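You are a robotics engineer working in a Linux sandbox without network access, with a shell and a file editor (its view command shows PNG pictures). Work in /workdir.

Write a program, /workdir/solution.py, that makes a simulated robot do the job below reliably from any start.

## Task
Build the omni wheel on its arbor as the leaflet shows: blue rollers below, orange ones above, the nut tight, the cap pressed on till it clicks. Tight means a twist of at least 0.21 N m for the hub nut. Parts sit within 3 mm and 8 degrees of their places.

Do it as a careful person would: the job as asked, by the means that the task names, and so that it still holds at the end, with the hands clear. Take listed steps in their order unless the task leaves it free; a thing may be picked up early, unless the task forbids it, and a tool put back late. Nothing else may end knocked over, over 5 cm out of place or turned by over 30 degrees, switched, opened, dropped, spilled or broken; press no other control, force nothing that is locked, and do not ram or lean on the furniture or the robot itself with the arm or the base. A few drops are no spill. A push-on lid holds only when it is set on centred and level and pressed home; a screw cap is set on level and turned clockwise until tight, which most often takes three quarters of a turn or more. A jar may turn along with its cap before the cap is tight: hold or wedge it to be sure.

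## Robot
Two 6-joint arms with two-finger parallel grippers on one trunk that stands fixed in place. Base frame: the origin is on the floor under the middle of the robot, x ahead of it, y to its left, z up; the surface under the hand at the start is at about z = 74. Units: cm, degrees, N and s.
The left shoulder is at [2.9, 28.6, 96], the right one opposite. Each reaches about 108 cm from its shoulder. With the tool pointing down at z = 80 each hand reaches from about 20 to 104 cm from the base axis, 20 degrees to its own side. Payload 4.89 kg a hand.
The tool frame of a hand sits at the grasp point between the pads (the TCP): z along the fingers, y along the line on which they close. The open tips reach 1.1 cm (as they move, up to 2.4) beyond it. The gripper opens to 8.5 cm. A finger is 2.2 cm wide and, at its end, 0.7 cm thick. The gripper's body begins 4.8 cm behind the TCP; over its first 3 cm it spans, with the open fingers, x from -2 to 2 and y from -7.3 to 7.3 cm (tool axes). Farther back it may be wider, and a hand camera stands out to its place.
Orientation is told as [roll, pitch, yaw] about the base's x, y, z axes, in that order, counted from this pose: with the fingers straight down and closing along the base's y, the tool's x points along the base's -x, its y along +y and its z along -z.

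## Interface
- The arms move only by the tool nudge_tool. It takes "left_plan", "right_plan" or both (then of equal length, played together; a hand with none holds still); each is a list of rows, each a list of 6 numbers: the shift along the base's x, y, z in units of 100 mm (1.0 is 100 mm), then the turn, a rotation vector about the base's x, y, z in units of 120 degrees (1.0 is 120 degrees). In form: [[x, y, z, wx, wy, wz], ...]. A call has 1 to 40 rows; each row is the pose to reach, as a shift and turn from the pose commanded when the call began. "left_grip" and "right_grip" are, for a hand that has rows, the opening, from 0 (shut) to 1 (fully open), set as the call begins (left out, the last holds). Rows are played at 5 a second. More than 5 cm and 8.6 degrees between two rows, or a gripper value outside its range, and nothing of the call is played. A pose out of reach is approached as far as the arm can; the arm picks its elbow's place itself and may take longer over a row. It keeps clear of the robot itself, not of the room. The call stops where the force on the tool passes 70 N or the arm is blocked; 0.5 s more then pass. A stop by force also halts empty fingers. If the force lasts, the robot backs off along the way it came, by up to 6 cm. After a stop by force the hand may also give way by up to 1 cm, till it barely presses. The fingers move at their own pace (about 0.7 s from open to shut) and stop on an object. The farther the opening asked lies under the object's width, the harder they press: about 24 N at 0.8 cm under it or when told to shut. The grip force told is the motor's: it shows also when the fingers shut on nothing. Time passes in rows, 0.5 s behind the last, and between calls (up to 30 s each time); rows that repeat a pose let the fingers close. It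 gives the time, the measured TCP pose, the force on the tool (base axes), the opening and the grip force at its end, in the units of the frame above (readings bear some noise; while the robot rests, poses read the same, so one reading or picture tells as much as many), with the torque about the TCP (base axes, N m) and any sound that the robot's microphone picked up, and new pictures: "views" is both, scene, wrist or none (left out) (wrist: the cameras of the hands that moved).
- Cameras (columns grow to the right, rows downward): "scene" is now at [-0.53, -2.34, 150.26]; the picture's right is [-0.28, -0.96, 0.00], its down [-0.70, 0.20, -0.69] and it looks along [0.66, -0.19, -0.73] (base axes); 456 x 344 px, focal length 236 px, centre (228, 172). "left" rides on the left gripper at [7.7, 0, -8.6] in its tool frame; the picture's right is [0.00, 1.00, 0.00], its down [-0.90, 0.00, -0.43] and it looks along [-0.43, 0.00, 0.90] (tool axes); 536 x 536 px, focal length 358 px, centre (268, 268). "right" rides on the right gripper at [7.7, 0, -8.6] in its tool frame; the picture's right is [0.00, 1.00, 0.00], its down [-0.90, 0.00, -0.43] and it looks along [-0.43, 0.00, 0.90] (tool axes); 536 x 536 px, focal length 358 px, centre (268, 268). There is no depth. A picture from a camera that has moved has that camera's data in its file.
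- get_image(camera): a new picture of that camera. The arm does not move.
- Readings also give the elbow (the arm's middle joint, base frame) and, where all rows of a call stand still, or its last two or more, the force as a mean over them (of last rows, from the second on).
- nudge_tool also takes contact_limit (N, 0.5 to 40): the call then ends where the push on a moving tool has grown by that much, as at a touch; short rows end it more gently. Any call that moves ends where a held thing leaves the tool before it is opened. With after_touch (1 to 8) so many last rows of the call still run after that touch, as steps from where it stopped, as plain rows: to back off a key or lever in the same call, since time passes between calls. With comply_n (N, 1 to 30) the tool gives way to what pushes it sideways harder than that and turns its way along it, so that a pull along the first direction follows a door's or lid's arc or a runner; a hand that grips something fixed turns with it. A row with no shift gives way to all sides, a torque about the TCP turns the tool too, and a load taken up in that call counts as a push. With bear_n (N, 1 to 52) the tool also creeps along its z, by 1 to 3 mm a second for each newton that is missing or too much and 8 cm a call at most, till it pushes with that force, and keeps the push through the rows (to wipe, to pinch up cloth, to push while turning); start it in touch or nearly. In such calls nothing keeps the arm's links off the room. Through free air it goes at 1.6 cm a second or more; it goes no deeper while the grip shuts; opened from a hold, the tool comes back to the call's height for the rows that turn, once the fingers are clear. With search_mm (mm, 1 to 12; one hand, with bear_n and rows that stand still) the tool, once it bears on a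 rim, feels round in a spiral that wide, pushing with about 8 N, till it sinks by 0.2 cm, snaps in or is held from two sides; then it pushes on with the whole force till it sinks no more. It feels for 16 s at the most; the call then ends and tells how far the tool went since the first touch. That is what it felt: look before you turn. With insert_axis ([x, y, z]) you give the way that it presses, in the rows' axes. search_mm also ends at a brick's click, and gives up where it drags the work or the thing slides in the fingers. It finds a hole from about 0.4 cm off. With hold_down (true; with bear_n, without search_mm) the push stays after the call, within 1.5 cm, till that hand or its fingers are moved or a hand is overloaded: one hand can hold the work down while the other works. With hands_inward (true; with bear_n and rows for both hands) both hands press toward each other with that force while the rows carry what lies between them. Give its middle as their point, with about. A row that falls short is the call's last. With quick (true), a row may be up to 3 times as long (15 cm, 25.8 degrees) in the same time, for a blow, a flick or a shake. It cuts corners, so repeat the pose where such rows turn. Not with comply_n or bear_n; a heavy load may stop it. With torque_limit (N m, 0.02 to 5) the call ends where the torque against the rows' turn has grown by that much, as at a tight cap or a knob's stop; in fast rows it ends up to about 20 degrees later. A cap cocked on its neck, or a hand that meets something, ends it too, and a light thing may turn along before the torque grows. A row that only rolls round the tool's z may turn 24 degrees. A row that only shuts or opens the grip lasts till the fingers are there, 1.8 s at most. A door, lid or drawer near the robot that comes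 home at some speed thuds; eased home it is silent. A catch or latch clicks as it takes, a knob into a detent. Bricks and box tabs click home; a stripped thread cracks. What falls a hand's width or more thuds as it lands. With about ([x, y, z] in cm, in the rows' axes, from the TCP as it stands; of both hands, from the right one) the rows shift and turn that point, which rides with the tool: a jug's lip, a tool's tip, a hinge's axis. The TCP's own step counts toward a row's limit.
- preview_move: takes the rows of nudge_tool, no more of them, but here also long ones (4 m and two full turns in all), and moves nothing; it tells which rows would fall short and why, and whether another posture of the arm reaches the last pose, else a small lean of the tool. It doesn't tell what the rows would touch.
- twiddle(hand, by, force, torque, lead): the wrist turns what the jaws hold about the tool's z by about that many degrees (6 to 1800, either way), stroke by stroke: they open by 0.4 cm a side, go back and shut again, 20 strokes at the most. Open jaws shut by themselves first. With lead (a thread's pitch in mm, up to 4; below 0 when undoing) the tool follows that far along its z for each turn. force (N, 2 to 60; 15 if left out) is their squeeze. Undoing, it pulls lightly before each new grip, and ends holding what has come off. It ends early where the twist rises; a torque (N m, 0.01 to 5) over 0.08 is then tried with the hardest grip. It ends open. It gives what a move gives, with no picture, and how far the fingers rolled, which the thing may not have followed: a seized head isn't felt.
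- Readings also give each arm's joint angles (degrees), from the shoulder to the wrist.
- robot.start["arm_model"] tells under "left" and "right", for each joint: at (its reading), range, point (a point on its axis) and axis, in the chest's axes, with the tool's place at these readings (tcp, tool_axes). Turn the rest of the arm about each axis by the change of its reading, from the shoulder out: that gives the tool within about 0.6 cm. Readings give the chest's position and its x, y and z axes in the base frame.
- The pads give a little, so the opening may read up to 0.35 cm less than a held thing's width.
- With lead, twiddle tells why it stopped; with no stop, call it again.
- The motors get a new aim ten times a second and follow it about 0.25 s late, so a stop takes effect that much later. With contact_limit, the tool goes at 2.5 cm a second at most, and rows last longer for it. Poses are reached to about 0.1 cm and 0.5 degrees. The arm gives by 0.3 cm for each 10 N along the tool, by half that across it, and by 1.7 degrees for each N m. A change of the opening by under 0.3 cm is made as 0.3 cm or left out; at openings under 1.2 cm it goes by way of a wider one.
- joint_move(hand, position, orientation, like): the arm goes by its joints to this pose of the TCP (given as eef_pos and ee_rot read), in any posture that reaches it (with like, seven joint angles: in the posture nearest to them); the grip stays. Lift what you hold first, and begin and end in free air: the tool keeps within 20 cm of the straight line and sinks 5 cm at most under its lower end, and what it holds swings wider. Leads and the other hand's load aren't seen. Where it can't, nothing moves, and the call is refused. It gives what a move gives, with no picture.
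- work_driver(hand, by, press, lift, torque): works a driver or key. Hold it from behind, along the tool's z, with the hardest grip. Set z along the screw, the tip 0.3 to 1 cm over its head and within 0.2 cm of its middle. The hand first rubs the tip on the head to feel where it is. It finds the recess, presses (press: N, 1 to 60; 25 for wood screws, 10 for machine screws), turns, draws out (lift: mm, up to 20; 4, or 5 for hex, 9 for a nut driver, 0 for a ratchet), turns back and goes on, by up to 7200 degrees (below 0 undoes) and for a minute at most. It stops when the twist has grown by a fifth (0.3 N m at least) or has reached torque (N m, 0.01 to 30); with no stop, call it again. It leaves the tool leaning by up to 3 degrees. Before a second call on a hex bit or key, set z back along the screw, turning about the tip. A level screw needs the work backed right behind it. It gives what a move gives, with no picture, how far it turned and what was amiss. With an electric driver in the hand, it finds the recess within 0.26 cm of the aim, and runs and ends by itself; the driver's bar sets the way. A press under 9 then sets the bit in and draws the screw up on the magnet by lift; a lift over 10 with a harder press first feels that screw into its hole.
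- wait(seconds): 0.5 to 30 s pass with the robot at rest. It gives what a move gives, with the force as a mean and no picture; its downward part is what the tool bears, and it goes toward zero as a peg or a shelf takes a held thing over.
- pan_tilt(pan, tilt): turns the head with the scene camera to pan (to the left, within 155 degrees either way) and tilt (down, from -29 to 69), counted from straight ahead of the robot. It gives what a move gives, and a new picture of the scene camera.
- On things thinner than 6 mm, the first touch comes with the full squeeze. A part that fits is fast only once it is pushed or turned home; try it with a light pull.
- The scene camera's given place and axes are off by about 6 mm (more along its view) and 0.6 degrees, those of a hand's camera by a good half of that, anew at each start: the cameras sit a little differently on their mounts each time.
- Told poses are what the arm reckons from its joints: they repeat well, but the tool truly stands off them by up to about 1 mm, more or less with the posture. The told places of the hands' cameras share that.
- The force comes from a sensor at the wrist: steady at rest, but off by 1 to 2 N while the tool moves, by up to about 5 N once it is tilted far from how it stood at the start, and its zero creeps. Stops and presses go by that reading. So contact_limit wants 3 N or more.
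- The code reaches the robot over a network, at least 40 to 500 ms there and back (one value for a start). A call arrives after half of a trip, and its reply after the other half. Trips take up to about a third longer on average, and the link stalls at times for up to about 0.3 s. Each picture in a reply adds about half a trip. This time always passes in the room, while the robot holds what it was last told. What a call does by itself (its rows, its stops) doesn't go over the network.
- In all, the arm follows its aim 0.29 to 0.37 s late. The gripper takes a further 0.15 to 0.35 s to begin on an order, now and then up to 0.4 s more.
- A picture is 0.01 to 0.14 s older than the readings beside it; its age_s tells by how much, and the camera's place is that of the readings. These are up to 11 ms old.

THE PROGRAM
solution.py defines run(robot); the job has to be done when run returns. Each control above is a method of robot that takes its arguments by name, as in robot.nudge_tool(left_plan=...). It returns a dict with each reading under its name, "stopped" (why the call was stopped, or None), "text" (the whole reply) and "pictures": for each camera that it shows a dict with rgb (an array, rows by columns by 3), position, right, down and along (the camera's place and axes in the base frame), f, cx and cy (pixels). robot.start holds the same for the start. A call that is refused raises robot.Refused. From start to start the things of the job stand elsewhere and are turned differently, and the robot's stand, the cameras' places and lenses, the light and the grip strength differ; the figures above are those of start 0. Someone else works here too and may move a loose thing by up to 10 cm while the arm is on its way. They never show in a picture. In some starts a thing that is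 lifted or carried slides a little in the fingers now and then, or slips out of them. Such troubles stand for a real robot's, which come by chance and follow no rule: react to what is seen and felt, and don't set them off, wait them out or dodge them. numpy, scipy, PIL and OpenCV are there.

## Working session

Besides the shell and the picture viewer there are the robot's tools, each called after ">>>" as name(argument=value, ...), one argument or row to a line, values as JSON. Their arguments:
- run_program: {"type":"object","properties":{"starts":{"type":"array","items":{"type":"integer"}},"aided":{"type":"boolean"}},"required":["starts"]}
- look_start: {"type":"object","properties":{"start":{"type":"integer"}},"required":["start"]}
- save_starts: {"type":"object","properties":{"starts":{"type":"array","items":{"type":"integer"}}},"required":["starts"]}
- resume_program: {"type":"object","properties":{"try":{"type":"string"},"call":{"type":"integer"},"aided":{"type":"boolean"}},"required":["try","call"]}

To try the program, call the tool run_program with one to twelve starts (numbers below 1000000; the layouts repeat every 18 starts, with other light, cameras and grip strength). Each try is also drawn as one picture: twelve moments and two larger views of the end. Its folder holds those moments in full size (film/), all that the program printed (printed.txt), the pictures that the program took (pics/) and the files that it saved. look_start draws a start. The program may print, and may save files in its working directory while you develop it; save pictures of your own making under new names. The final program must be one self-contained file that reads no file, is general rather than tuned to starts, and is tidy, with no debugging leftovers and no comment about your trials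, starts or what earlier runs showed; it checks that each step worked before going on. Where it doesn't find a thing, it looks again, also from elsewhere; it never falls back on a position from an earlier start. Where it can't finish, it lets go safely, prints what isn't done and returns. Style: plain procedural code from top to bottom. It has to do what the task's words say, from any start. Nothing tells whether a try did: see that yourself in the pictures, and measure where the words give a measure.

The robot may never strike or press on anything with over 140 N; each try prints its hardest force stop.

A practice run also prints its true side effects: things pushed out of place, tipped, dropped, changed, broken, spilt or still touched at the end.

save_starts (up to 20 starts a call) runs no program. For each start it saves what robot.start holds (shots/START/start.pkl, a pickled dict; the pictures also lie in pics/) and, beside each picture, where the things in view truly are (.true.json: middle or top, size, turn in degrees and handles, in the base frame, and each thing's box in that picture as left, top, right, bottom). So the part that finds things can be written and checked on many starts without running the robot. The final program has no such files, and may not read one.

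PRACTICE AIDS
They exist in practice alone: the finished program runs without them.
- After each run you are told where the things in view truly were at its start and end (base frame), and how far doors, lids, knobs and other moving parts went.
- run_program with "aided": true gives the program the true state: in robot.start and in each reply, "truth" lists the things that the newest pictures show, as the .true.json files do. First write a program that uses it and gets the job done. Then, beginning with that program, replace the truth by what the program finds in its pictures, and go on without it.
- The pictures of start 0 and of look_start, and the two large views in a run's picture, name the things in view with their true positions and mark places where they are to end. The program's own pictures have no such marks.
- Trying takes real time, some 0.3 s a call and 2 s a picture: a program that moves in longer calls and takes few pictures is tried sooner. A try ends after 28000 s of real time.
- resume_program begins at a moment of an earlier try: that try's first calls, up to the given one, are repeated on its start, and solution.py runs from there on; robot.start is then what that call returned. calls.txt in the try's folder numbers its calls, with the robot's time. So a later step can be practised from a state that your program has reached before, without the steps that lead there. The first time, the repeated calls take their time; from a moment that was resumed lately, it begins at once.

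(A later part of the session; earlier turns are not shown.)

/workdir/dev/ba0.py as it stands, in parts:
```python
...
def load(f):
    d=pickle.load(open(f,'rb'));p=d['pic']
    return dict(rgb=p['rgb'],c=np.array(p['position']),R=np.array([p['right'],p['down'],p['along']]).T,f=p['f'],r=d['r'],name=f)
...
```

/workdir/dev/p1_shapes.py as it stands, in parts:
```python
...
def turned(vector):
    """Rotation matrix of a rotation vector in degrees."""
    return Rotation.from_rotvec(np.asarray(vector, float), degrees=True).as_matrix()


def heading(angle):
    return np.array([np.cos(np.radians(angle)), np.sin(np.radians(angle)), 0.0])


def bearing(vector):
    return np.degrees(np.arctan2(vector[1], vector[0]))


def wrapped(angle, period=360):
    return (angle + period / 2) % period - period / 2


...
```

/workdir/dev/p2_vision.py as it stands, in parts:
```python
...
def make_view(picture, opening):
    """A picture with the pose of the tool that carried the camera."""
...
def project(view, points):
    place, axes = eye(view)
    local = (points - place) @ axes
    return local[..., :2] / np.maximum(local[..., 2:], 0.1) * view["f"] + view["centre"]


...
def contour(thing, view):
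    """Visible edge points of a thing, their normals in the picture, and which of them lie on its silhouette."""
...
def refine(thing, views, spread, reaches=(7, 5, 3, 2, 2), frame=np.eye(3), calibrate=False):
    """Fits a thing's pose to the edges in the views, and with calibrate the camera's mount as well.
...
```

View /workdir/view/a.png

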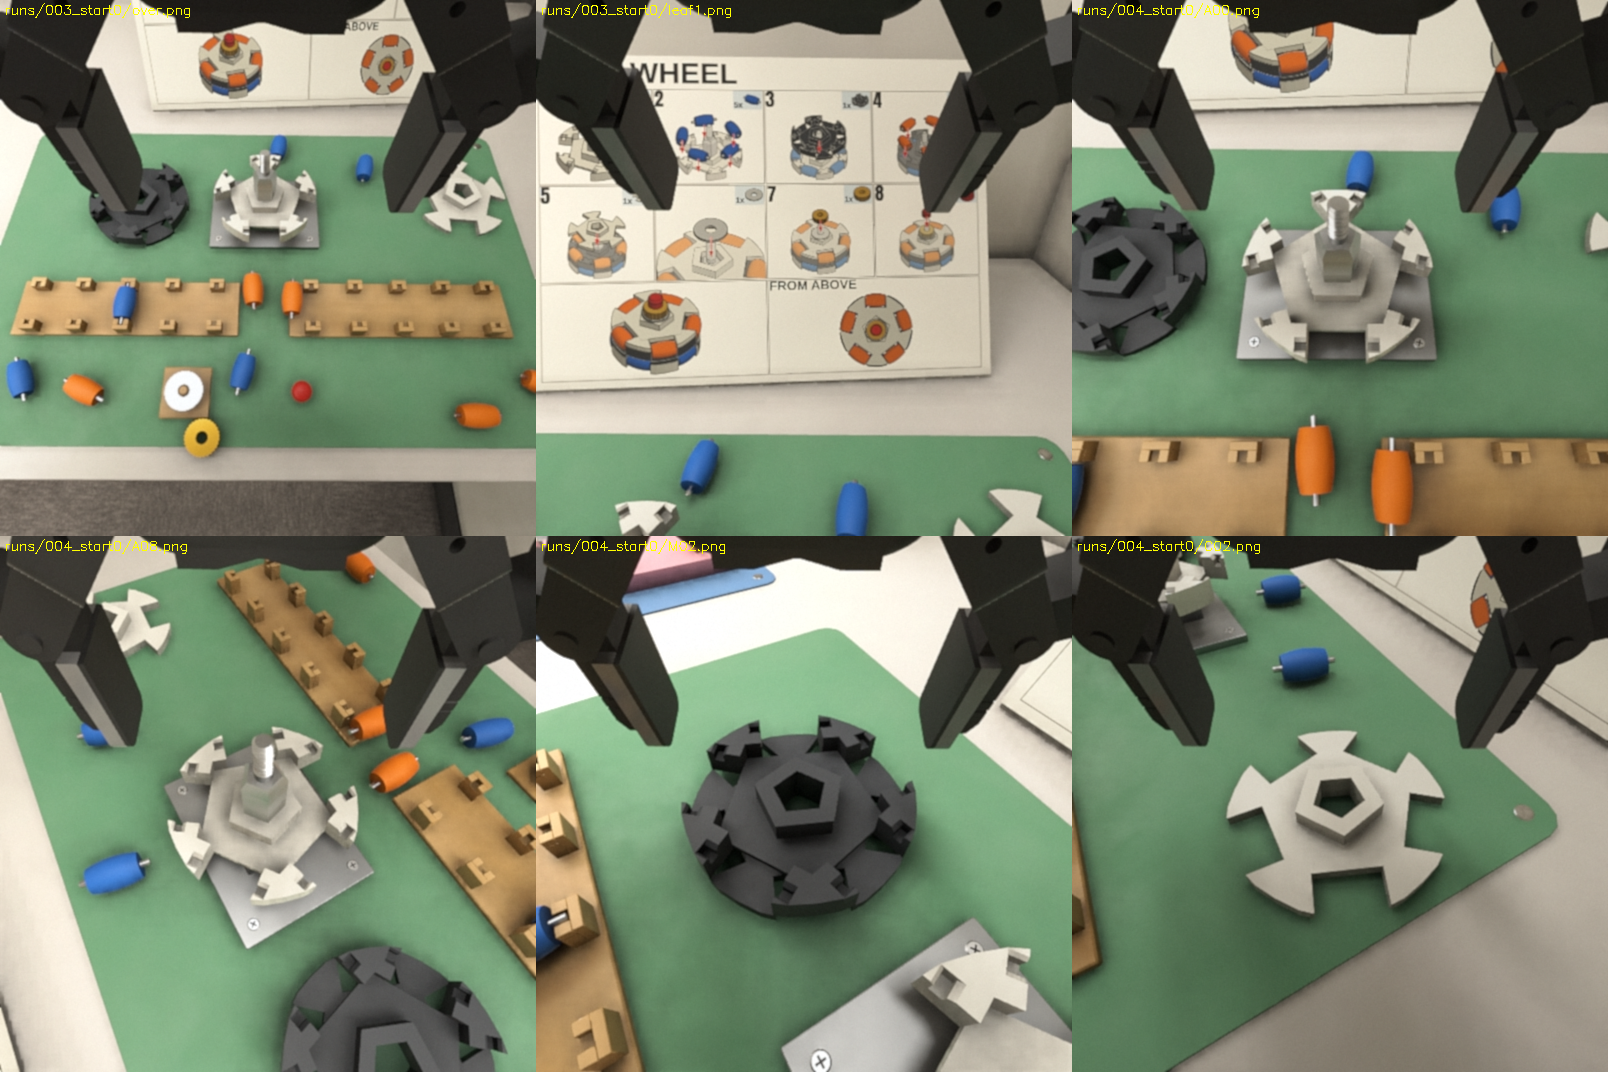

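View /workdir/view/b.png

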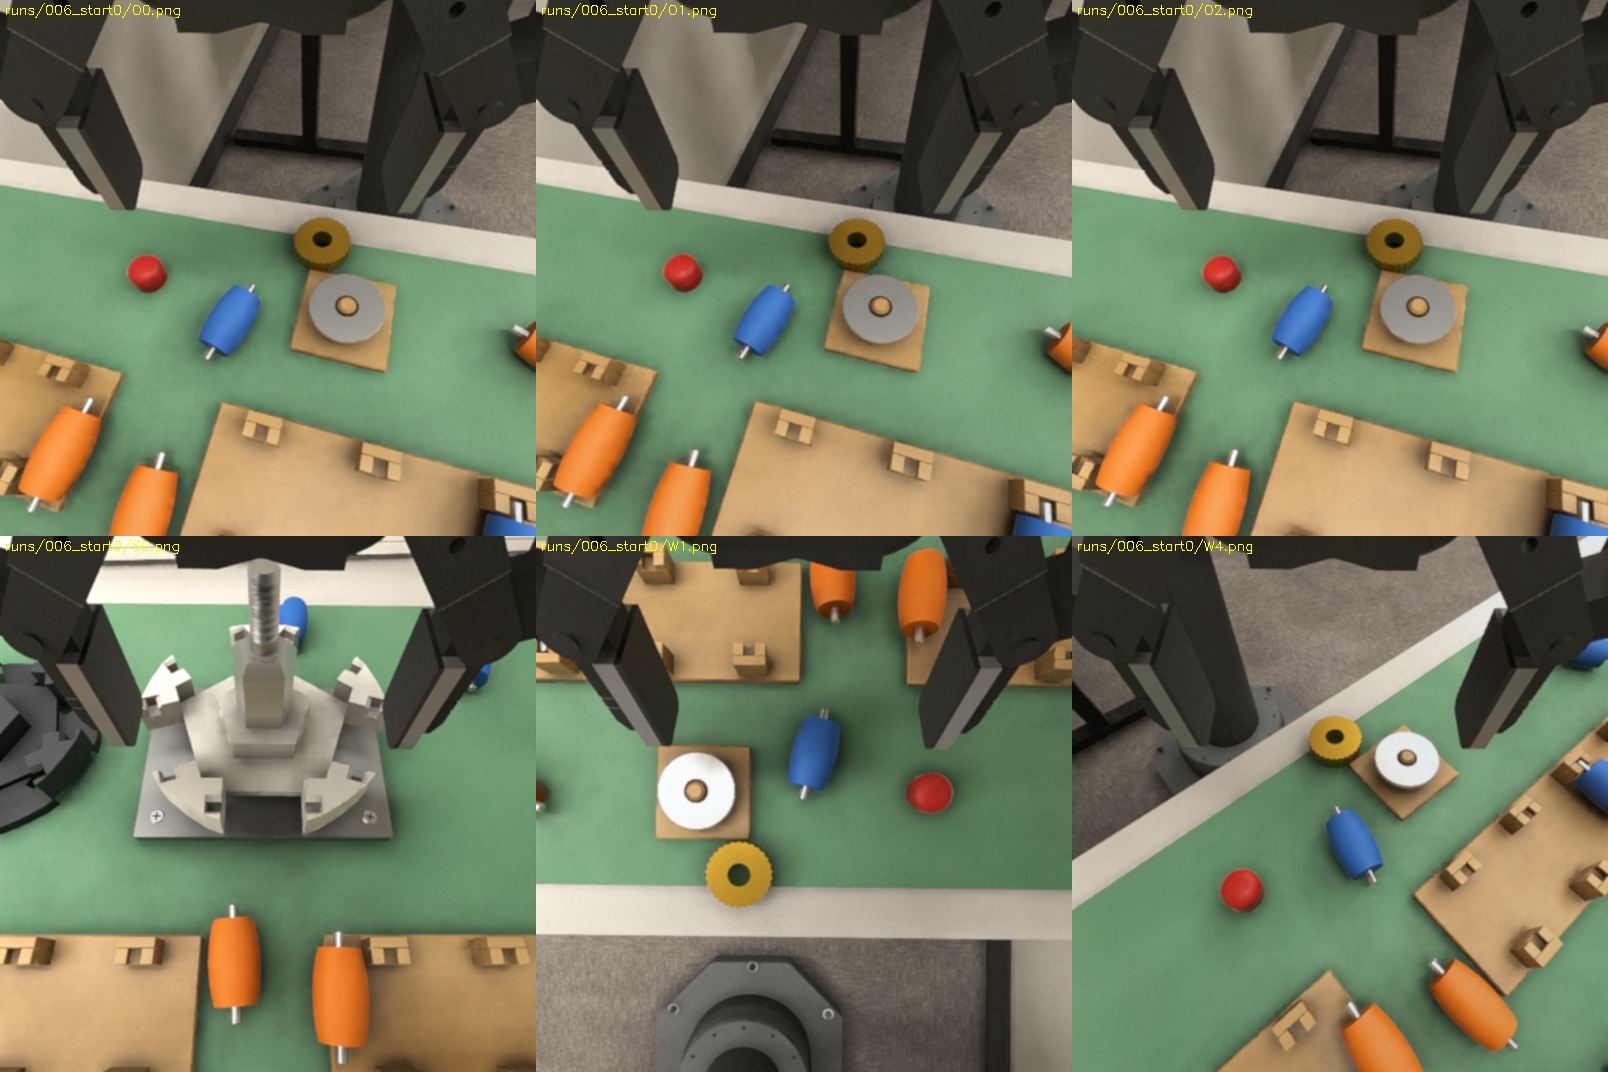

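```bash
cd /workdir; python3 -c "
import pickle,pprint,numpy as np
np.set_printoptions(suppress=True,precision=3)
for s in (0,5):
    d=pickle.load(open(f'shots/{s}/start.pkl','rb'))
    print({k:v for k,v in d.items() if k not in('pictures','arm_model','text','truth')})
    pprint.pprint(d['arm_model']['right'],width=200)
for s in range(18):
    d=pickle.load(open(f'shots/{s}/start.pkl','rb'))
    print(s,d['right_eef_pos'],d['right_ee_rot'],d['left_eef_pos'],d['right_joint angles'],d.get('chest position'), d.get('head pan, tilt'))
"; cat solution.py | head -80; tail -30 runs/007_start0/printed.txt
```

```text
{'stopped': None, 'time_s': 0.0, 'left_eef_pos': [53.32, 17.25, 105.75], 'left_ee_rot': [0.0, 0.1, 0.0], 'left_contact_force': [0.0, 0.0, 0.0], 'left_ft_torque': [0.0, 0.0, 0.0], 'left_opening': 8.53, 'left_gripper_force': 0.0, 'left_joint angles': [13.1, 4.6, 0.0, 97.8, 102.3, 90.0, 13.1], 'left_elbow': [9.19, 40.48, 138.4], 'right_eef_pos': [52.81, -37.09, 101.64], 'right_ee_rot': [0.0, 0.0, 0.0], 'right_contact_force': [0.0, 0.0, 0.0], 'right_ft_torque': [0.0, 0.0, 0.0], 'right_opening': 8.53, 'right_gripper_force': 0.0, 'right_joint angles': [-10.5, -2.7, 0.0, 111.5, 108.8, 90.0, -10.5], 'right_elbow': [4.18, -40.88, 138.51], 'chest position': [-0.0, -0.0, 95.99], 'chest axes': [[1.0, 0.0, 0.0], [0.0, 1.0, 0.0], [0.0, 0.0, 1.0]], 'head pan, tilt': [-16.2, 46.5]}
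{'at': [-10.55, -2.7, 0.0, 111.49, 108.83, 90.0, -10.55],
 'axis': [[0.0, 0.0, 1.0], [0.183, 0.9831, 0.0], [0.0, 0.0, 0.0], [0.183, 0.9831, 0.0], [-0.183, -0.9831, 0.0], [-0.9831, 0.183, -0.0007], [0.0007, -0.0001, -1.0]],
 'point': [[6.0, -42.0, 0.0], [8.53, -28.43, 0.0], [8.53, -28.43, 0.0], [4.16, -40.95, 42.45], [40.64, -47.74, 29.83], [42.97, -35.25, 29.83], [52.81, -37.08, 19.84]],
 'range': [[-170.0, 170.0], [-95.0, 112.0], [0.0, 0.0], [2.0, 164.0], [-66.0, 273.0], [-170.0, 170.0], [-175.0, 175.0]],
 'slides': [False, False, False, False, False, False, False],
 'tcp': [52.82, -37.08, 5.63],
 'tool_axes': [[-1.0, 0.0, -0.0007], [0.0, 1.0, -0.0001], [0.0007, -0.0001, -1.0]]}
{'stopped': None, 'time_s': 0.0, 'left_eef_pos': [47.4, 0.49, 111.44], 'left_ee_rot': [0.0, 0.0, 0.0], 'left_contact_force': [0.0, 0.0, 0.0], 'left_ft_torque': [0.0, 0.0, 0.0], 'left_opening': 8.51, 'left_gripper_force': 0.1, 'left_joint angles': [31.9, 10.8, 0.0, 82.3, 93.1, 90.0, 31.9], 'left_elbow': [12.4, 37.21, 137.78], 'right_eef_pos': [43.97, -43.03, 102.93], 'right_ee_rot': [-0.1, -0.1, 0.0], 'right_contact_force': [0.0, 0.0, 0.0], 'right_ft_torque': [0.0, 0.0, 0.0], 'right_opening': 8.51, 'right_gripper_force': 0.1, 'right_joint angles': [-22.2, -17.2, 0.0, 121.2, 104.1, 90.0, -22.2], 'right_elbow': [-5.3, -36.6, 136.6], 'chest position': [-0.01, 0.01, 95.99], 'chest axes': [[1.0, 0.0004, 0.0], [-0.0004, 1.0, 0.0], [0.0, 0.0, 1.0]], 'head pan, tilt': [-19.1, 45.1]}
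{'at': [-22.18, -17.16, 0.0, 121.18, 104.1, 90.04, -22.2],
 'axis': [[0.0, 0.0, 1.0], [0.3775, 0.926, 0.0], [0.0, 0.0, 0.0], [0.3775, 0.926, 0.0], [-0.3775, -0.926, 0.0], [-0.926, 0.3775, -0.0016], [0.0012, -0.0012, -1.0]],
 'point': [[6.0, -42.0, 0.0], [11.21, -29.22, 0.0], [11.21, -29.22, 0.0], [-5.35, -36.62, 40.61], [29.87, -50.98, 31.11], [34.66, -39.22, 31.11], [43.94, -43.0, 21.13]],
 'range': [[-170.0, 170.0], [-95.0, 112.0], [0.0, 0.0], [2.0, 164.0], [-66.0, 273.0], [-170.0, 170.0], [-175.0, 175.0]],
 'slides': [False, False, False, False, False, False, False],
 'tcp': [43.95, -43.02, 6.93],
 'tool_axes': [[-1.0, -0.0004, -0.0012], [-0.0004, 1.0, -0.0012], [0.0012, -0.0012, -1.0]]}
0 [52.81, -37.09, 101.64] [0.0, 0.0, 0.0] [53.32, 17.25, 105.75] [-10.5, -2.7, 0.0, 111.5, 108.8, 90.0, -10.5] [-0.0, -0.0, 95.99] [-16.2, 46.5]
1 [50.68, -46.62, 102.01] [0.0, -0.1, 0.0] [55.94, 3.83, 103.55] [-23.3, -6.1, 0.0, 114.0, 108.1, 90.0, -23.3] [-0.01, -0.0, 95.97] [-16.1, 44.6]
2 [59.22, -37.86, 104.88] [-0.1, 0.0, 0.1] [55.78, 5.38, 107.26] [-10.1, 4.8, 0.0, 98.8, 103.6, 90.1, -10.1] [-0.01, 0.0, 96.01] [-11.4, 46.1]
3 [56.75, -32.25, 102.85] [0.0, 0.0, 0.1] [54.85, 11.48, 102.63] [-4.2, 3.2, 0.0, 103.6, 106.9, 90.0, -4.3] [-0.0, -0.01, 96.01] [-16.1, 44.3]
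4 [62.53, -31.64, 105.58] [0.0, 0.1, 0.0] [56.93, 27.34, 103.36] [-3.1, 10.2, 0.0, 91.6, 101.8, 90.0, -3.1] [0.01, -0.01, 96.02] [-10.9, 45.2]
5 [43.97, -43.03, 102.93] [-0.1, -0.1, 0.0] [47.4, 0.49, 111.44] [-22.2, -17.2, 0.0, 121.2, 104.1, 90.0, -22.2] [-0.01, 0.01, 95.99] [-19.1, 45.1]
6 [66.22, -42.24, 108.32] [0.0, 0.0, 0.0] [55.6, 7.06, 107.66] [-13.1, 13.4, 0.0, 83.7, 97.0, 90.0, -13.1] [-0.0, 0.01, 96.0] [-14.3, 47.7]
7 [63.54, -24.97, 106.19] [0.0, 0.1, 0.0] [53.27, 17.42, 103.52] [3.6, 13.5, 0.0, 86.6, 100.1, 90.0, 3.5] [-0.01, -0.0, 96.0] [-7.0, 46.9]
8 [65.58, -46.43, 103.94] [0.0, -0.1, 0.0] [54.67, 12.47, 108.65] [-17.3, 13.7, 0.0, 89.8, 103.6, 90.0, -17.3] [-0.0, 0.01, 96.01] [-11.2, 45.5]
9 [59.88, -27.25, 111.47] [0.0, 0.0, 0.0] [53.61, 16.47, 104.69] [1.4, 6.9, 0.0, 86.8, 93.7, 90.0, 1.4] [0.0, -0.01, 95.99] [-13.9, 49.8]
10 [58.82, -34.89, 101.81] [0.0, 0.0, 0.1] [52.09, 20.67, 105.37] [-6.9, 5.9, 0.0, 102.4, 108.2, 90.0, -7.0] [-0.0, 0.01, 95.99] [-11.3, 46.0]
11 [57.63, -27.9, 107.84] [0.0, 0.0, 0.0] [56.76, 22.37, 106.9] [0.8, 4.2, 0.0, 95.1, 99.3, 90.0, 0.8] [-0.01, 0.01, 96.0] [-6.3, 46.2]
12 [58.97, -49.07, 101.94] [0.0, 0.0, -0.1] [54.42, 13.46, 111.42] [-22.2, 6.0, 0.0, 102.0, 108.0, 90.0, -22.1] [-0.01, -0.0, 96.0] [-15.5, 47.2]
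13 [53.63, -35.74, 109.33] [0.0, 0.0, 0.0] [58.78, 15.93, 106.42] [-8.8, -3.7, 0.0, 100.8, 97.1, 90.0, -8.7] [0.01, 0.0, 96.01] [-9.5, 46.9]
14 [64.53, -32.93, 104.43] [0.0, 0.1, 0.1] [54.78, 11.94, 103.54] [-4.3, 12.9, 0.0, 90.0, 102.8, 90.0, -4.3] [0.0, 0.0, 95.99] [-7.6, 49.4]
15 [55.77, -48.34, 103.58] [0.0, 0.0, 0.0] [55.85, 4.91, 104.52] [-22.8, 0.8, 0.0, 105.0, 105.9, 90.0, -22.8] [-0.0, 0.01, 96.0] [-12.4, 48.3]
16 [65.82, -37.81, 110.26] [-0.1, -0.1, 0.1] [60.12, 19.48, 109.88] [-8.9, 12.6, 0.0, 81.8, 94.6, 90.1, -8.9] [0.01, -0.01, 96.01] [-9.7, 49.8]
17 [52.29, -30.65, 111.19] [0.0, 0.0, 0.0] [59.7, 20.27, 111.91] [-2.6, -4.5, 0.0, 98.9, 94.3, 90.0, -2.6] [-0.01, 0.0, 95.99] [-19.0, 54.1]
import numpy as np, cv2, pickle
from scipy.spatial.transform import Rotation as Rot
R0=np.diag([-1.,1,-1])
def ori(yaw=0,pitch=0,roll=0):
    return Rot.from_euler('z',yaw,degrees=True).as_matrix()@Rot.from_euler('xy',[roll,pitch],degrees=True).as_matrix()@R0
S={}
def pose(h):
    r=S['r']
    return np.array(r[h+'_eef_pos'],float), Rot.from_euler('xyz',r[h+'_ee_rot'],degrees=True).as_matrix()@R0
def go(h,p,R=None,step=4.5,turn=8,hold=0,**kw):
    p0,Ra=pose(h)
    if R is None: R=Ra
    d=np.array(p,float)-p0; w=Rot.from_matrix(R@Ra.T).as_rotvec(degrees=True)
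    n=int(max(1,np.ceil(np.linalg.norm(d)/step),np.ceil(np.linalg.norm(w)/turn)))
    rows=[list(np.r_[d/10,w/120]*(i+1)/n) for i in range(n)]
    rows+= [rows[-1]]*hold
    if 'grip' in kw: kw[h+'_grip']=kw.pop('grip')
    S['r']=S['robot'].nudge_tool(**{h+'_plan':rows},**kw)
    return S['r']
def snap(h,name):
    r=S['robot'].get_image(camera=h)
    pic=r['pictures'][h]
    pickle.dump(dict(pic=pic,r={k:v for k,v in S['r'].items() if k not in('pictures',)},truth=r.get('truth')),open(name+'.pkl','wb'))
    cv2.imwrite(name+'.png',pic['rgb'][...,::-1])
    return r
def camgo(h,target,dist,yaw,pitch):
    R=ori(yaw,pitch)
    al=R@np.array([-0.43,0,0.903])
    c=np.array(target)-dist*al
    return go(h,c-R@np.array([7.7,0,-8.6]),R)
def run(robot):
    S['robot']=robot;S['r']=robot.start
    h='right'
    go(h,[75,-14.5,98],ori(0,0))
    go(h,[70,-14.5,84],ori(0,0))
    cum=np.zeros(6)
    def mv(rows,tag=''):
        nonlocal cum
        rows=[list(np.array(a)/[10,10,10,120,120,120]) for a in rows]
        r=robot.nudge_tool(right_plan=rows,views='wrist');cum+=np.array(rows[-1])*[10,10,10,120,120,120]
        p=r['pictures'][h]
        R=np.array([p['right'],p['down'],p['along']]).T@np.array([[0,-0.9031,-0.4295],[1,0,0],[0,-0.4295,0.9031]]).T
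        t=p['position']-R@[7.7,0,-8.65]
        print(tag,cum.round(3),(t-[70,-14.5,84]).round(3),(np.array(r['right_eef_pos'])-[70,-14.5,84]).round(2),Rot.from_matrix(R@R0).as_rotvec(degrees=True).round(2))
    mv([[0]*6])
    for i in range(14): mv([[0.02,0,0,0,0,0]])
    for i in range(14): mv([[0,0.02,0,0,0,0]])
    for i in range(8): mv([[0,0,0,0,0,0.15]])
    for i in range(12): mv([[0,0,1,0,0,0],[-0.02,0,0,0,0,0],[-0.02,0,0,0,0,0]],'updown')
    for i in range(8): mv([[0,0,0.5,0,0,0],[0,-0.02,0,0,0,0],[0,-0.02,0,0,0,0]],'updown')
 [0.28 0.26 0.   0.   0.   0.  ] [ 0.343  0.357 -0.019] [ 0.32  0.38 -0.03] [ 0.06 -0.08 -0.02]
 [0.28 0.28 0.   0.   0.   0.  ] [ 0.343  0.347 -0.019] [ 0.32  0.38 -0.03] [ 0.06 -0.08 -0.02]
 [0.28 0.28 0.   0.   0.   0.15] [ 0.343  0.357 -0.019] [ 0.32  0.38 -0.03] [ 0.06 -0.08 -0.01]
 [0.28 0.28 0.   0.   0.   0.3 ] [ 0.343  0.357 -0.019] [ 0.32  0.38 -0.03] [ 0.06 -0.08 -0.01]
 [0.28 0.28 0.   0.   0.   0.45] [ 0.332  0.367 -0.039] [ 0.32  0.38 -0.03] [ 0.08 -0.08  0.49]
 [0.28 0.28 0.   0.   0.   0.6 ] [ 0.333  0.366 -0.039] [ 0.32  0.38 -0.03] [ 0.08 -0.08  0.48]
 [0.28 0.28 0.   0.   0.   0.75] [ 0.333  0.366 -0.029] [ 0.32  0.38 -0.03] [ 0.08 -0.08  0.48]
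 [0.28 0.28 0.   0.   0.   0.9 ] [ 0.352  0.341 -0.038] [ 0.32  0.38 -0.03] [ 0.07 -0.09  0.98]
 [0.28 0.28 0.   0.   0.   1.05] [ 0.352  0.341 -0.038] [ 0.32  0.38 -0.03] [ 0.06 -0.09  0.98]
 [0.28 0.28 0.   0.   0.   1.2 ] [ 0.352  0.342 -0.038] [ 0.32  0.38 -0.03] [ 0.07 -0.09  0.98]
updown [0.26 0.28 0.   0.   0.   1.2 ] [ 0.312  0.331 -0.028] [ 0.28  0.37 -0.03] [ 0.06 -0.09  0.98]
updown [0.24 0.28 0.   0.   0.   1.2 ] [ 0.312  0.341 -0.008] [0.28 0.38 0.  ] [ 0.06 -0.09  0.98]
updown [0.22 0.28 0.   0.   0.   1.2 ] [ 0.211  0.375 -0.028] [ 0.18  0.41 -0.02] [ 0.07 -0.09  1.  ]
updown [0.2  0.28 0.   0.   0.   1.2 ] [ 0.201  0.373 -0.028] [ 0.18  0.4  -0.02] [ 0.07 -0.09  0.99]
updown [0.18 0.28 0.   0.   0.   1.2 ] [ 0.191  0.373 -0.018] [0.17 0.41 0.  ] [ 0.07 -0.09  0.99]
updown [0.16 0.28 0.   0.   0.   1.2 ] [0.192 0.375 0.002] [0.17 0.4  0.01] [ 0.07 -0.09  0.99]
updown [0.14 0.28 0.   0.   0.   1.2 ] [ 0.181  0.374 -0.008] [0.16 0.41 0.  ] [ 0.08 -0.09  0.99]
updown [0.12 0.28 0.   0.   0.   1.2 ] [ 0.171  0.384 -0.008] [0.15 0.42 0.  ] [ 0.08 -0.09  0.99]
updown [0.1  0.28 0.   0.   0.   1.2 ] [ 0.161  0.393 -0.028] [ 0.14  0.43 -0.02] [ 0.07 -0.09  0.99]
updown [0.08 0.28 0.   0.   0.   1.2 ] [0.171 0.404 0.002] [0.14 0.43 0.01] [ 0.07 -0.09  0.99]
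updown [0.06 0.28 0.   0.   0.   1.2 ] [0.035 0.334 0.014] [0.03 0.36 0.02] [ 0.08 -0.11  0.98]
updown [0.04 0.28 0.   0.   0.   1.2 ] [0.015 0.344 0.004] [0.01 0.37 0.  ] [ 0.08 -0.1   0.98]
updown [0.04 0.26 0.   0.   0.   1.2 ] [0.014 0.344 0.004] [0.01 0.37 0.  ] [ 0.08 -0.1   0.98]
updown [0.04 0.24 0.   0.   0.   1.2 ] [0.014 0.344 0.004] [0.01 0.38 0.  ] [ 0.08 -0.1   0.98]
updown [0.04 0.22 0.   0.   0.   1.2 ] [0.034 0.354 0.014] [0.03 0.39 0.01] [ 0.08 -0.1   0.98]
updown [0.04 0.2  0.   0.   0.   1.2 ] [0.019 0.264 0.03 ] [0.02 0.26 0.03] [ 0.08 -0.07  0.98]
updown [0.04 0.18 0.   0.   0.   1.2 ] [ 0.032  0.261 -0.039] [ 0.01  0.29 -0.05] [ 0.06 -0.08  0.99]
updown [0.04 0.16 0.   0.   0.   1.2 ] [0.032 0.272 0.001] [ 0.02  0.29 -0.01] [ 0.06 -0.08  0.99]
updown [0.04 0.14 0.   0.   0.   1.2 ] [0.031 0.294 0.021] [0.02 0.27 0.  ] [ 0.07 -0.08  0.98]
updown [0.04 0.12 0.   0.   0.   1.2 ] [ 0.09  0.24 -0.07] [ 0.08  0.3  -0.07] [ 0.07 -0.08  0.96]
```

```bash
cd /workdir; cat > dev/p3_motion.py <<'EOF'


# ---------------------------------------------------------------- moving

DOWN = np.diag([-1.0, 1.0, -1.0])


def attitude(yaw, lean=np.zeros(3)):
    """Tool axes: fingers down, turned by yaw, then leaned by a level rotation vector."""
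    return turned(lean) @ turned(yaw * UP) @ DOWN


def lean_and_yaw(axes):
    pivot = np.cross(-UP, axes[:, 2])
    lean = pivot / max(np.linalg.norm(pivot), 1e-9) * np.degrees(np.arccos(min(1.0, -axes[2, 2])))
    return lean, bearing(-(turned(-lean) @ axes)[:, 0])


def reading(name):
    return np.array(state.reply["right_" + name], float)


def read_pose():
    return reading("eef_pos"), Rotation.from_euler("xyz", reading("ee_rot"), degrees=True).as_matrix() @ DOWN


def move(*poses, pace=4.0, opening=None, rest=0, **options):
    """Leads the tool through the poses (place, axes) at pace cm a row; tells why it was stopped, if it was."""
    path = [(state.p, state.R)]
    for place, axes in poses:
        first, last = np.r_[path[-1][0], *lean_and_yaw(path[-1][1])], np.r_[place, *lean_and_yaw(axes)]
        turn = np.linalg.norm((last - first)[3:6]) + abs(last[6] - first[6])
        count = int(max(1, np.ceil(np.linalg.norm((last - first)[:3]) / pace), np.ceil(turn / 8)))
        path += [(row[:3], attitude(row[6], row[3:6])) for row in np.linspace(first, last, count + 1)[1:]]
    path = path[1:] + path[-1:] * rest
    if opening is not None:
        options["right_grip"] = opening / 8.5
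    while path:
        part, path = path[:20], path[20:]
        rows = [[*(place - state.p) / 10, *Rotation.from_matrix(axes @ state.R.T).as_rotvec(degrees=True) / 120]
                for place, axes in part]
        state.reply = state.robot.nudge_tool(right_plan=rows, **dict(options, views="none") if path else options)
        if state.reply["stopped"] or "bear_n" in options:
            state.p, state.R = read_pose()
            return state.reply["stopped"]
        state.p, state.R = part[-1]
    return None


def look(*poses, **options):
    """Moves, then takes a picture with the hand's camera."""
    move(*poses, rest=1, views="wrist", **options)
    view = make_view(state.reply["pictures"]["right"], float(reading("opening")))
    drift = view["p"] - state.p
    state.p = state.p + drift - np.clip(drift, -0.06, 0.06)
    return view


def viewpoint(target, distance, yaw, lean=np.zeros(3)):
    """Tool pose from which the camera sees target, a little off the picture's middle and away from the fingers."""
    axes = attitude(yaw, lean)
    return target - axes @ (MOUNT_PLACE + distance * np.array([-0.28, 0.0, 0.96])), axes
EOF
cat > dev/build.sh <<'EOF'
#!/bin/bash
# usage: build.sh parts...
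cd /workdir; out=""; for p in "$@"; do out="$out dev/$p.py"; done; cat $out > solution.py; python3 -m py_compile solution.py && wc -l solution.py
EOF
chmod +x dev/build.sh
python3 - <<'EOF'
import pickle,numpy as np
a=pickle.load(open('/workdir/dev/cal0.pkl','rb'))
print(a[0].tolist(),a[1].tolist(),a[2]['p'],a[2]['R'])
EOF
```

```text
[7.713389308225235, -0.11539655940118447, -8.956395793891256] [[0.005000040133260554, -0.903605156146313, -0.4284070259553867], [0.9999374127833119, 0.008805712050465335, -0.006901988424235055], [0.010008502129822834, -0.428345702932902, 0.9035926309282588]] [ 80.51395654 -14.50413583  78.30984241] [[ 8.08751683e-01 -5.88150249e-01  4.39490987e-06]
 [ 5.88150249e-01  8.08751683e-01  9.20886748e-06]
 [-8.97058845e-06 -4.86281974e-06  1.00000000e+00]]
```

```bash
cd /workdir; cat > dev/xc.py <<'EOF'

import pickle
np.set_printoptions(suppress=True,linewidth=170,precision=3)
def overlay(view,things,zoom=2,half=None):
    im=cv2.resize(np.clip(view['rgb'],0,255).astype(np.uint8),None,fx=zoom,fy=zoom,interpolation=cv2.INTER_CUBIC)
    for t in things:
        pts,n,o=contour(t,view)
        for u in project(view,pts): cv2.circle(im,tuple(np.round(((u+.5)*zoom-.5)*8).astype(int)),7,(255,0,255),-1,cv2.LINE_AA,3)
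    if half:
        c=((project(view,things[0]['p'])+.5)*zoom).astype(int);h=int(half*zoom)
        im=cv2.copyMakeBorder(im,h,h,h,h,0);c=np.clip(c,0,536*zoom-1);im=im[c[1]:c[1]+2*h,c[0]:c[0]+2*h]
    return im
def show(t): return '%s p %s z-axis %s yaw %.2f sup %.2f n %d'%(t['kind'],t['p'].round(3),t['R'][:,2].round(3),bearing(t['R'][:,0]),t.get('support',-1),t.get('seen',-1))
def keep(name,view,things):
    cv2.imwrite(name+'.png',overlay(view,things,3,100)[::-1,::-1,::-1])
    pickle.dump(dict(pic=state.reply['pictures']['right'],r={k:v for k,v in state.reply.items() if k!='pictures'},things=things),open(name+'.pkl','wb'))
def tell(tag=''):
    print(tag,'stop',state.reply['stopped'],'cmd',state.p.round(3),'pos',reading('eef_pos'),'rot',reading('ee_rot'),'F',reading('contact_force'),'T',reading('ft_torque'),'open',reading('opening'),reading('gripper_force'),[l for l in state.reply['text'].split('\n') if 'sound' in l.lower() or 'hear' in l.lower()])
def begin0(robot):
    state.robot=robot;state.reply=robot.start;state.p,state.R=read_pose()
    state.lens_place=np.array([7.713389308225235, -0.11539655940118447, -8.956395793891256])
    state.lens_axes=np.array([[0.005000040133260554, -0.903605156146313, -0.4284070259553867], [0.9999374127833119, 0.008805712050465335, -0.006901988424235055], [0.010008502129822834, -0.428345702932902, 0.9035926309282588]])
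    state.arbor=dict(kind='arbor',p=np.array([80.514,-14.504,78.28]),R=turned([0,0,36.03]))
def lying(kind,p,yaw):
    return dict(kind=kind,p=np.array(p,float),R=turned(yaw*UP)@turned([0,90,0]))
EOF
cat > dev/x1.py <<'EOF'

def run(robot):
    begin0(robot)
    A=state.arbor
    robot.nudge_tool(left_plan=[[-.1*k/5,1.8*k/5,0,0,0,0] for k in range(1,6)])
    todo=[([86.7,-26.5,75.2],-12,180,0,0),([62.7,-12.7,75.2],166,108,0.08,0),([69,-1,75.9],0,-108,0.15,0),([62,7.4,75.2],-153,36,0,0.12),([89.7,-16.1,75.2],-9,-36,0.25,0)]
    for i,(p,yaw,b,dt,dr) in enumerate(todo):
        yaw=wrapped(yaw,180);t=lying('blue',p,yaw)
        move((np.r_[state.p[:2],92],state.R),(np.r_[p[:2],92],attitude(yaw)),opening=3.4)
        v1=look(viewpoint(t['p'],24,yaw))
        v2=look((t['p']+[0,0,7],attitude(yaw)))
        t=refine(t,[v1,v2],[.5,.5,.5,10,10,10]);print(show(t),p);keep(f'r{i}a',v1,[t]);keep(f'r{i}b',v2,[t])
        yaw=wrapped(bearing(t['R'][:,2]),180)
        g=np.r_[t['p'][:2],p[2]+2.41-0.5]
        move((g+[0,0,2],attitude(yaw)))
        move((g,attitude(yaw)),pace=.5,contact_limit=4);tell('down')
        v=look((g,attitude(yaw)));keep(f'r{i}c',v,[t]);print(' pre',show(refine(t,[v],[.2,.2,.01,3,3,3])),v['p'])
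        move(opening=0,rest=5) if 0 else move((state.p,state.R),opening=0,rest=5);tell('shut')
        v=look((state.p,state.R));t=refine(t,[v],[.2,.2,.01,3,3,3]);keep(f'r{i}d',v,[t]);print(' shut',show(t))
        hp,hR=(t['p']-v['p'])@v['R'],v['R'].T@t['R'];print(' in hand',hp,hR[:,2])
        v=look((state.p+[0,0,12],state.R));t=refine(dict(t,p=v['p']+v['R']@hp,R=v['R']@hR),[v],[.2,.2,.01,3,3,3]);keep(f'r{i}e',v,[t])
        hp,hR=(t['p']-v['p'])@v['R'],v['R'].T@t['R'];print(' in hand',hp,hR[:,2],t['support'],t['seen'])
        out=heading(b);tan=heading(b+90)
        R=attitude(wrapped(b+90,180),16*tan)
        seat=A['p']+(SEAT_RADIUS+dr)*out+dt*tan-SEAT_DEPTH*UP
        q=seat-R@hp
        move((np.r_[state.p[:2],92],state.R),(np.r_[q[:2],92],R))
        v=look((q+[0,0,1.6],R));tell('hover');th=dict(t,p=v['p']+v['R']@hp,R=v['R']@hR);keep(f'r{i}f',v,[th,A]);print(' off',(th['p']-seat)@np.array([out,tan,UP]).T)
        move((q-[0,0,.4],R),pace=.1,contact_limit=4);tell('touch')
        v=look((state.p,state.R));tell('rest');th=refine(dict(t,p=v['p']+v['R']@hp,R=v['R']@hR),[v],[.2,.2,.01,3,3,3]);keep(f'r{i}g',v,[th,A]);print(' off',(th['p']-seat)@np.array([out,tan,UP]).T)
        move((state.p,state.R),opening=2.7,rest=4);tell('open')
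        v=look((state.p-3*R[:,2],R));keep(f'r{i}h',v,[th])
        v2=look((state.p+[0,0,6]+2*out,R));th=refine(th,[v,v2],[.2,.2,.2,3,3,3]);keep(f'r{i}i',v2,[th]);print(' seated',(th['p']-A['p'])@np.array([out,tan,UP]).T,th['R'][:,2]@np.array([out,tan,UP]).T,th['support'])
    move((np.r_[state.p[:2],95],state.R))
    v=look(viewpoint(A['p'],24,0));keep('end',v,[A])
EOF
dev/build.sh p1_shapes p2_vision p3_motion xc x1
```

```text
434 solution.py
```

>>> run_program(
  starts=[0],
)

```text
start 0: the program ran to its end; ended at 150 s after 83 calls; force stops 0; side effects: none; picture: runs/008_start0/film.png
truly, at the start (base frame, cm): middle carrier middle [81.4, -0.4, 75.2], turned 121.0 degrees; wheel cover middle [83.0, -37.3, 75.0], turned -131.0 degrees; blue roller middle [62.7, -12.7, 75.2], turned 166.0 degrees; blue roller middle [89.7, -16.1, 75.2], turned -9.0 degrees; blue roller middle [69.0, -1.0, 75.9], turned 0.0 degrees; blue roller middle [62.0, 7.4, 75.2], turned -153.0 degrees; blue roller middle [86.7, -26.5, 75.2], turned -12.0 degrees; orange roller middle [61.1, 1.5, 75.2], turned -115.0 degrees; orange roller middle [59.1, -33.4, 75.2], turned 90.0 degrees; orange roller middle [70.8, -13.4, 75.2], turned 4.0 degrees; orange roller middle [61.8, -40.0, 75.2], turned -112.0 degrees; orange roller middle [69.7, -17.3, 75.7], turned 177.0 degrees; hub washer middle [61.0, -7.5, 75.5], turned -90.0 degrees; hub nut middle [57.3, -9.3, 74.7], turned 85.0 degrees; hub cap middle [61.1, -18.0, 74.9], turned 113.0 degrees; network module middle [66.5, 36.5, 75.8], turned -90.0 degrees
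truly, at the end (base frame, cm): middle carrier middle [81.4, -0.4, 75.2], turned 121.0 degrees; wheel cover middle [83.0, -37.3, 75.0], turned -131.0 degrees; blue roller middle [79.9, -10.1, 79.0], turned -173.0 degrees; blue roller middle [89.7, -16.1, 75.2], turned -9.0 degrees; blue roller middle [78.1, -18.4, 78.7], turned -30.0 degrees; blue roller middle [86.1, -11.4, 75.4], turned -17.0 degrees; blue roller middle [76.0, -13.7, 79.5], turned -102.0 degrees; orange roller middle [61.1, 1.5, 75.2], turned -115.0 degrees; orange roller middle [59.1, -33.4, 75.2], turned 90.0 degrees; orange roller middle [70.8, -13.4, 75.2], turned 4.0 degrees; orange roller middle [69.7, -17.3, 75.7], turned 177.0 degrees; hub washer middle [61.0, -7.5, 75.5], turned -90.0 degrees; hub nut middle [57.3, -9.3, 74.7], turned 85.0 degrees; lower carrier middle [80.8, -14.7, 80.8], turned -102.0 degrees; leaflet middle [107.7, -19.7, 87.3], turned -87.0 degrees; network module middle [66.5, 36.5, 75.8], turned -90.0 degrees
one cmd [ 83.205 -10.542  81.479] pos [ 83.14 -10.44  81.41] rot [-14.8   0.9 -49.2] F [ 0.9 -0.1  0.2] T [0.03 0.08 0.  ] open 1.88 24.0 []
 off [-0.577  1.644  1.496]
touch stop stopped in row 12 (right hand): the force on the tool changed by as much as was asked; the commanded pose now lies on the row's line, as far along as the tool got cmd [ 83.74 -10.67  80.94] pos [ 83.74 -10.67  80.94] rot [-14.7   0.9 -49.2] F [ 1.1 -0.1  0.7] T [ 0.05 -0.02  0.03] open 1.88 23.9 []
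rest stop None cmd [ 83.722 -10.67   80.94 ] pos [ 83.67 -10.65  80.98] rot [-14.7   0.9 -49.2] F [ 2.3 -0.3  2.9] T [0.03 0.05 0.01] open 1.88 23.5 []
 off [-0.294  1.173  1.052]
open stop None cmd [ 83.722 -10.67   80.94 ] pos [ 83.62 -10.73  80.86] rot [-14.8   1.  -49.4] F [ 1.  -0.2  0. ] T [ 0.01  0.08 -0.01] open 2.76 0.2 []
 seated [4.604 1.211 0.652] [ 0.11  -0.992 -0.059] 0.14375
blue p [ 89.838 -16.193  75.158] z-axis [ 0.975 -0.208 -0.081] yaw 175.56 sup 0.90 n 62 [89.7, -16.1, 75.2]
down stop None cmd [ 89.838 -16.193  77.11 ] pos [ 85.78 -11.78  80.57] rot [-15.1  -0.1 -55. ] F [ 0.6 -0.4  0.5] T [0.05 0.04 0.02] open 3.36 0.0 []
 pre blue p [ 89.813 -16.195  75.158] z-axis [ 0.974 -0.213 -0.075] yaw 176.16 sup 0.90 n 42 [ 85.802 -11.8    80.584]
shut stop None cmd [ 85.862 -11.86   80.524] pos [ 85.8  -11.77  80.58] rot [-15.1  -0.1 -55. ] F [0.9 0.  0.6] T [-0.01  0.06  0.03] open 0.0 20.0 []
 shut blue p [ 89.838 -16.193  75.158] z-axis [ 0.975 -0.208 -0.081] yaw 175.56 sup 0.00 n 0
 in hand [-5.906  2.18   5.048] [-0.729  0.678 -0.096]
 in hand [-5.906  2.18   5.048] [-0.729  0.678 -0.096] 0.0 0
hover stop None cmd [ 85.672 -11.959  79.569] pos [ 85.74 -11.82  79.5 ] rot [-14.7  -0.9 -54.6] F [11.   3.6 31.7] T [-0.37  0.59  0.21] open 0.0 13.2 []
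 off [ 4.179  3.798 -3.818]
touch stop stopped in row 4 (right hand): the force on the tool changed by as much as was asked; the commanded pose now lies on the row's line, as far along as the tool got cmd [ 85.79 -11.83  79.52] pos [ 85.79 -11.83  79.52] rot [-14.6  -1.1 -54.6] F [3.4 0.6 3.5] T [-0.03  0.1   0.02] open 0.0 14.2 []
rest stop None cmd [ 85.79  -11.843  79.52 ] pos [ 85.79 -11.83  79.51] rot [-14.7  -1.1 -54.6] F [1.4 0.2 3.7] T [-0.01  0.11  0.01] open 0.0 14.0 []
 off [ 4.252  3.827 -3.789]
open stop None cmd [ 85.79  -11.843  79.52 ] pos [ 85.87 -11.84  79.61] rot [-14.6  -1.2 -54.6] F [2.8 0.5 4.6] T [-0.04  0.07  0.03] open 2.67 0.0 []
 seated [ 8.444  4.139 -3.062] [0.899 0.435 0.042] 0.9395973154362416
```

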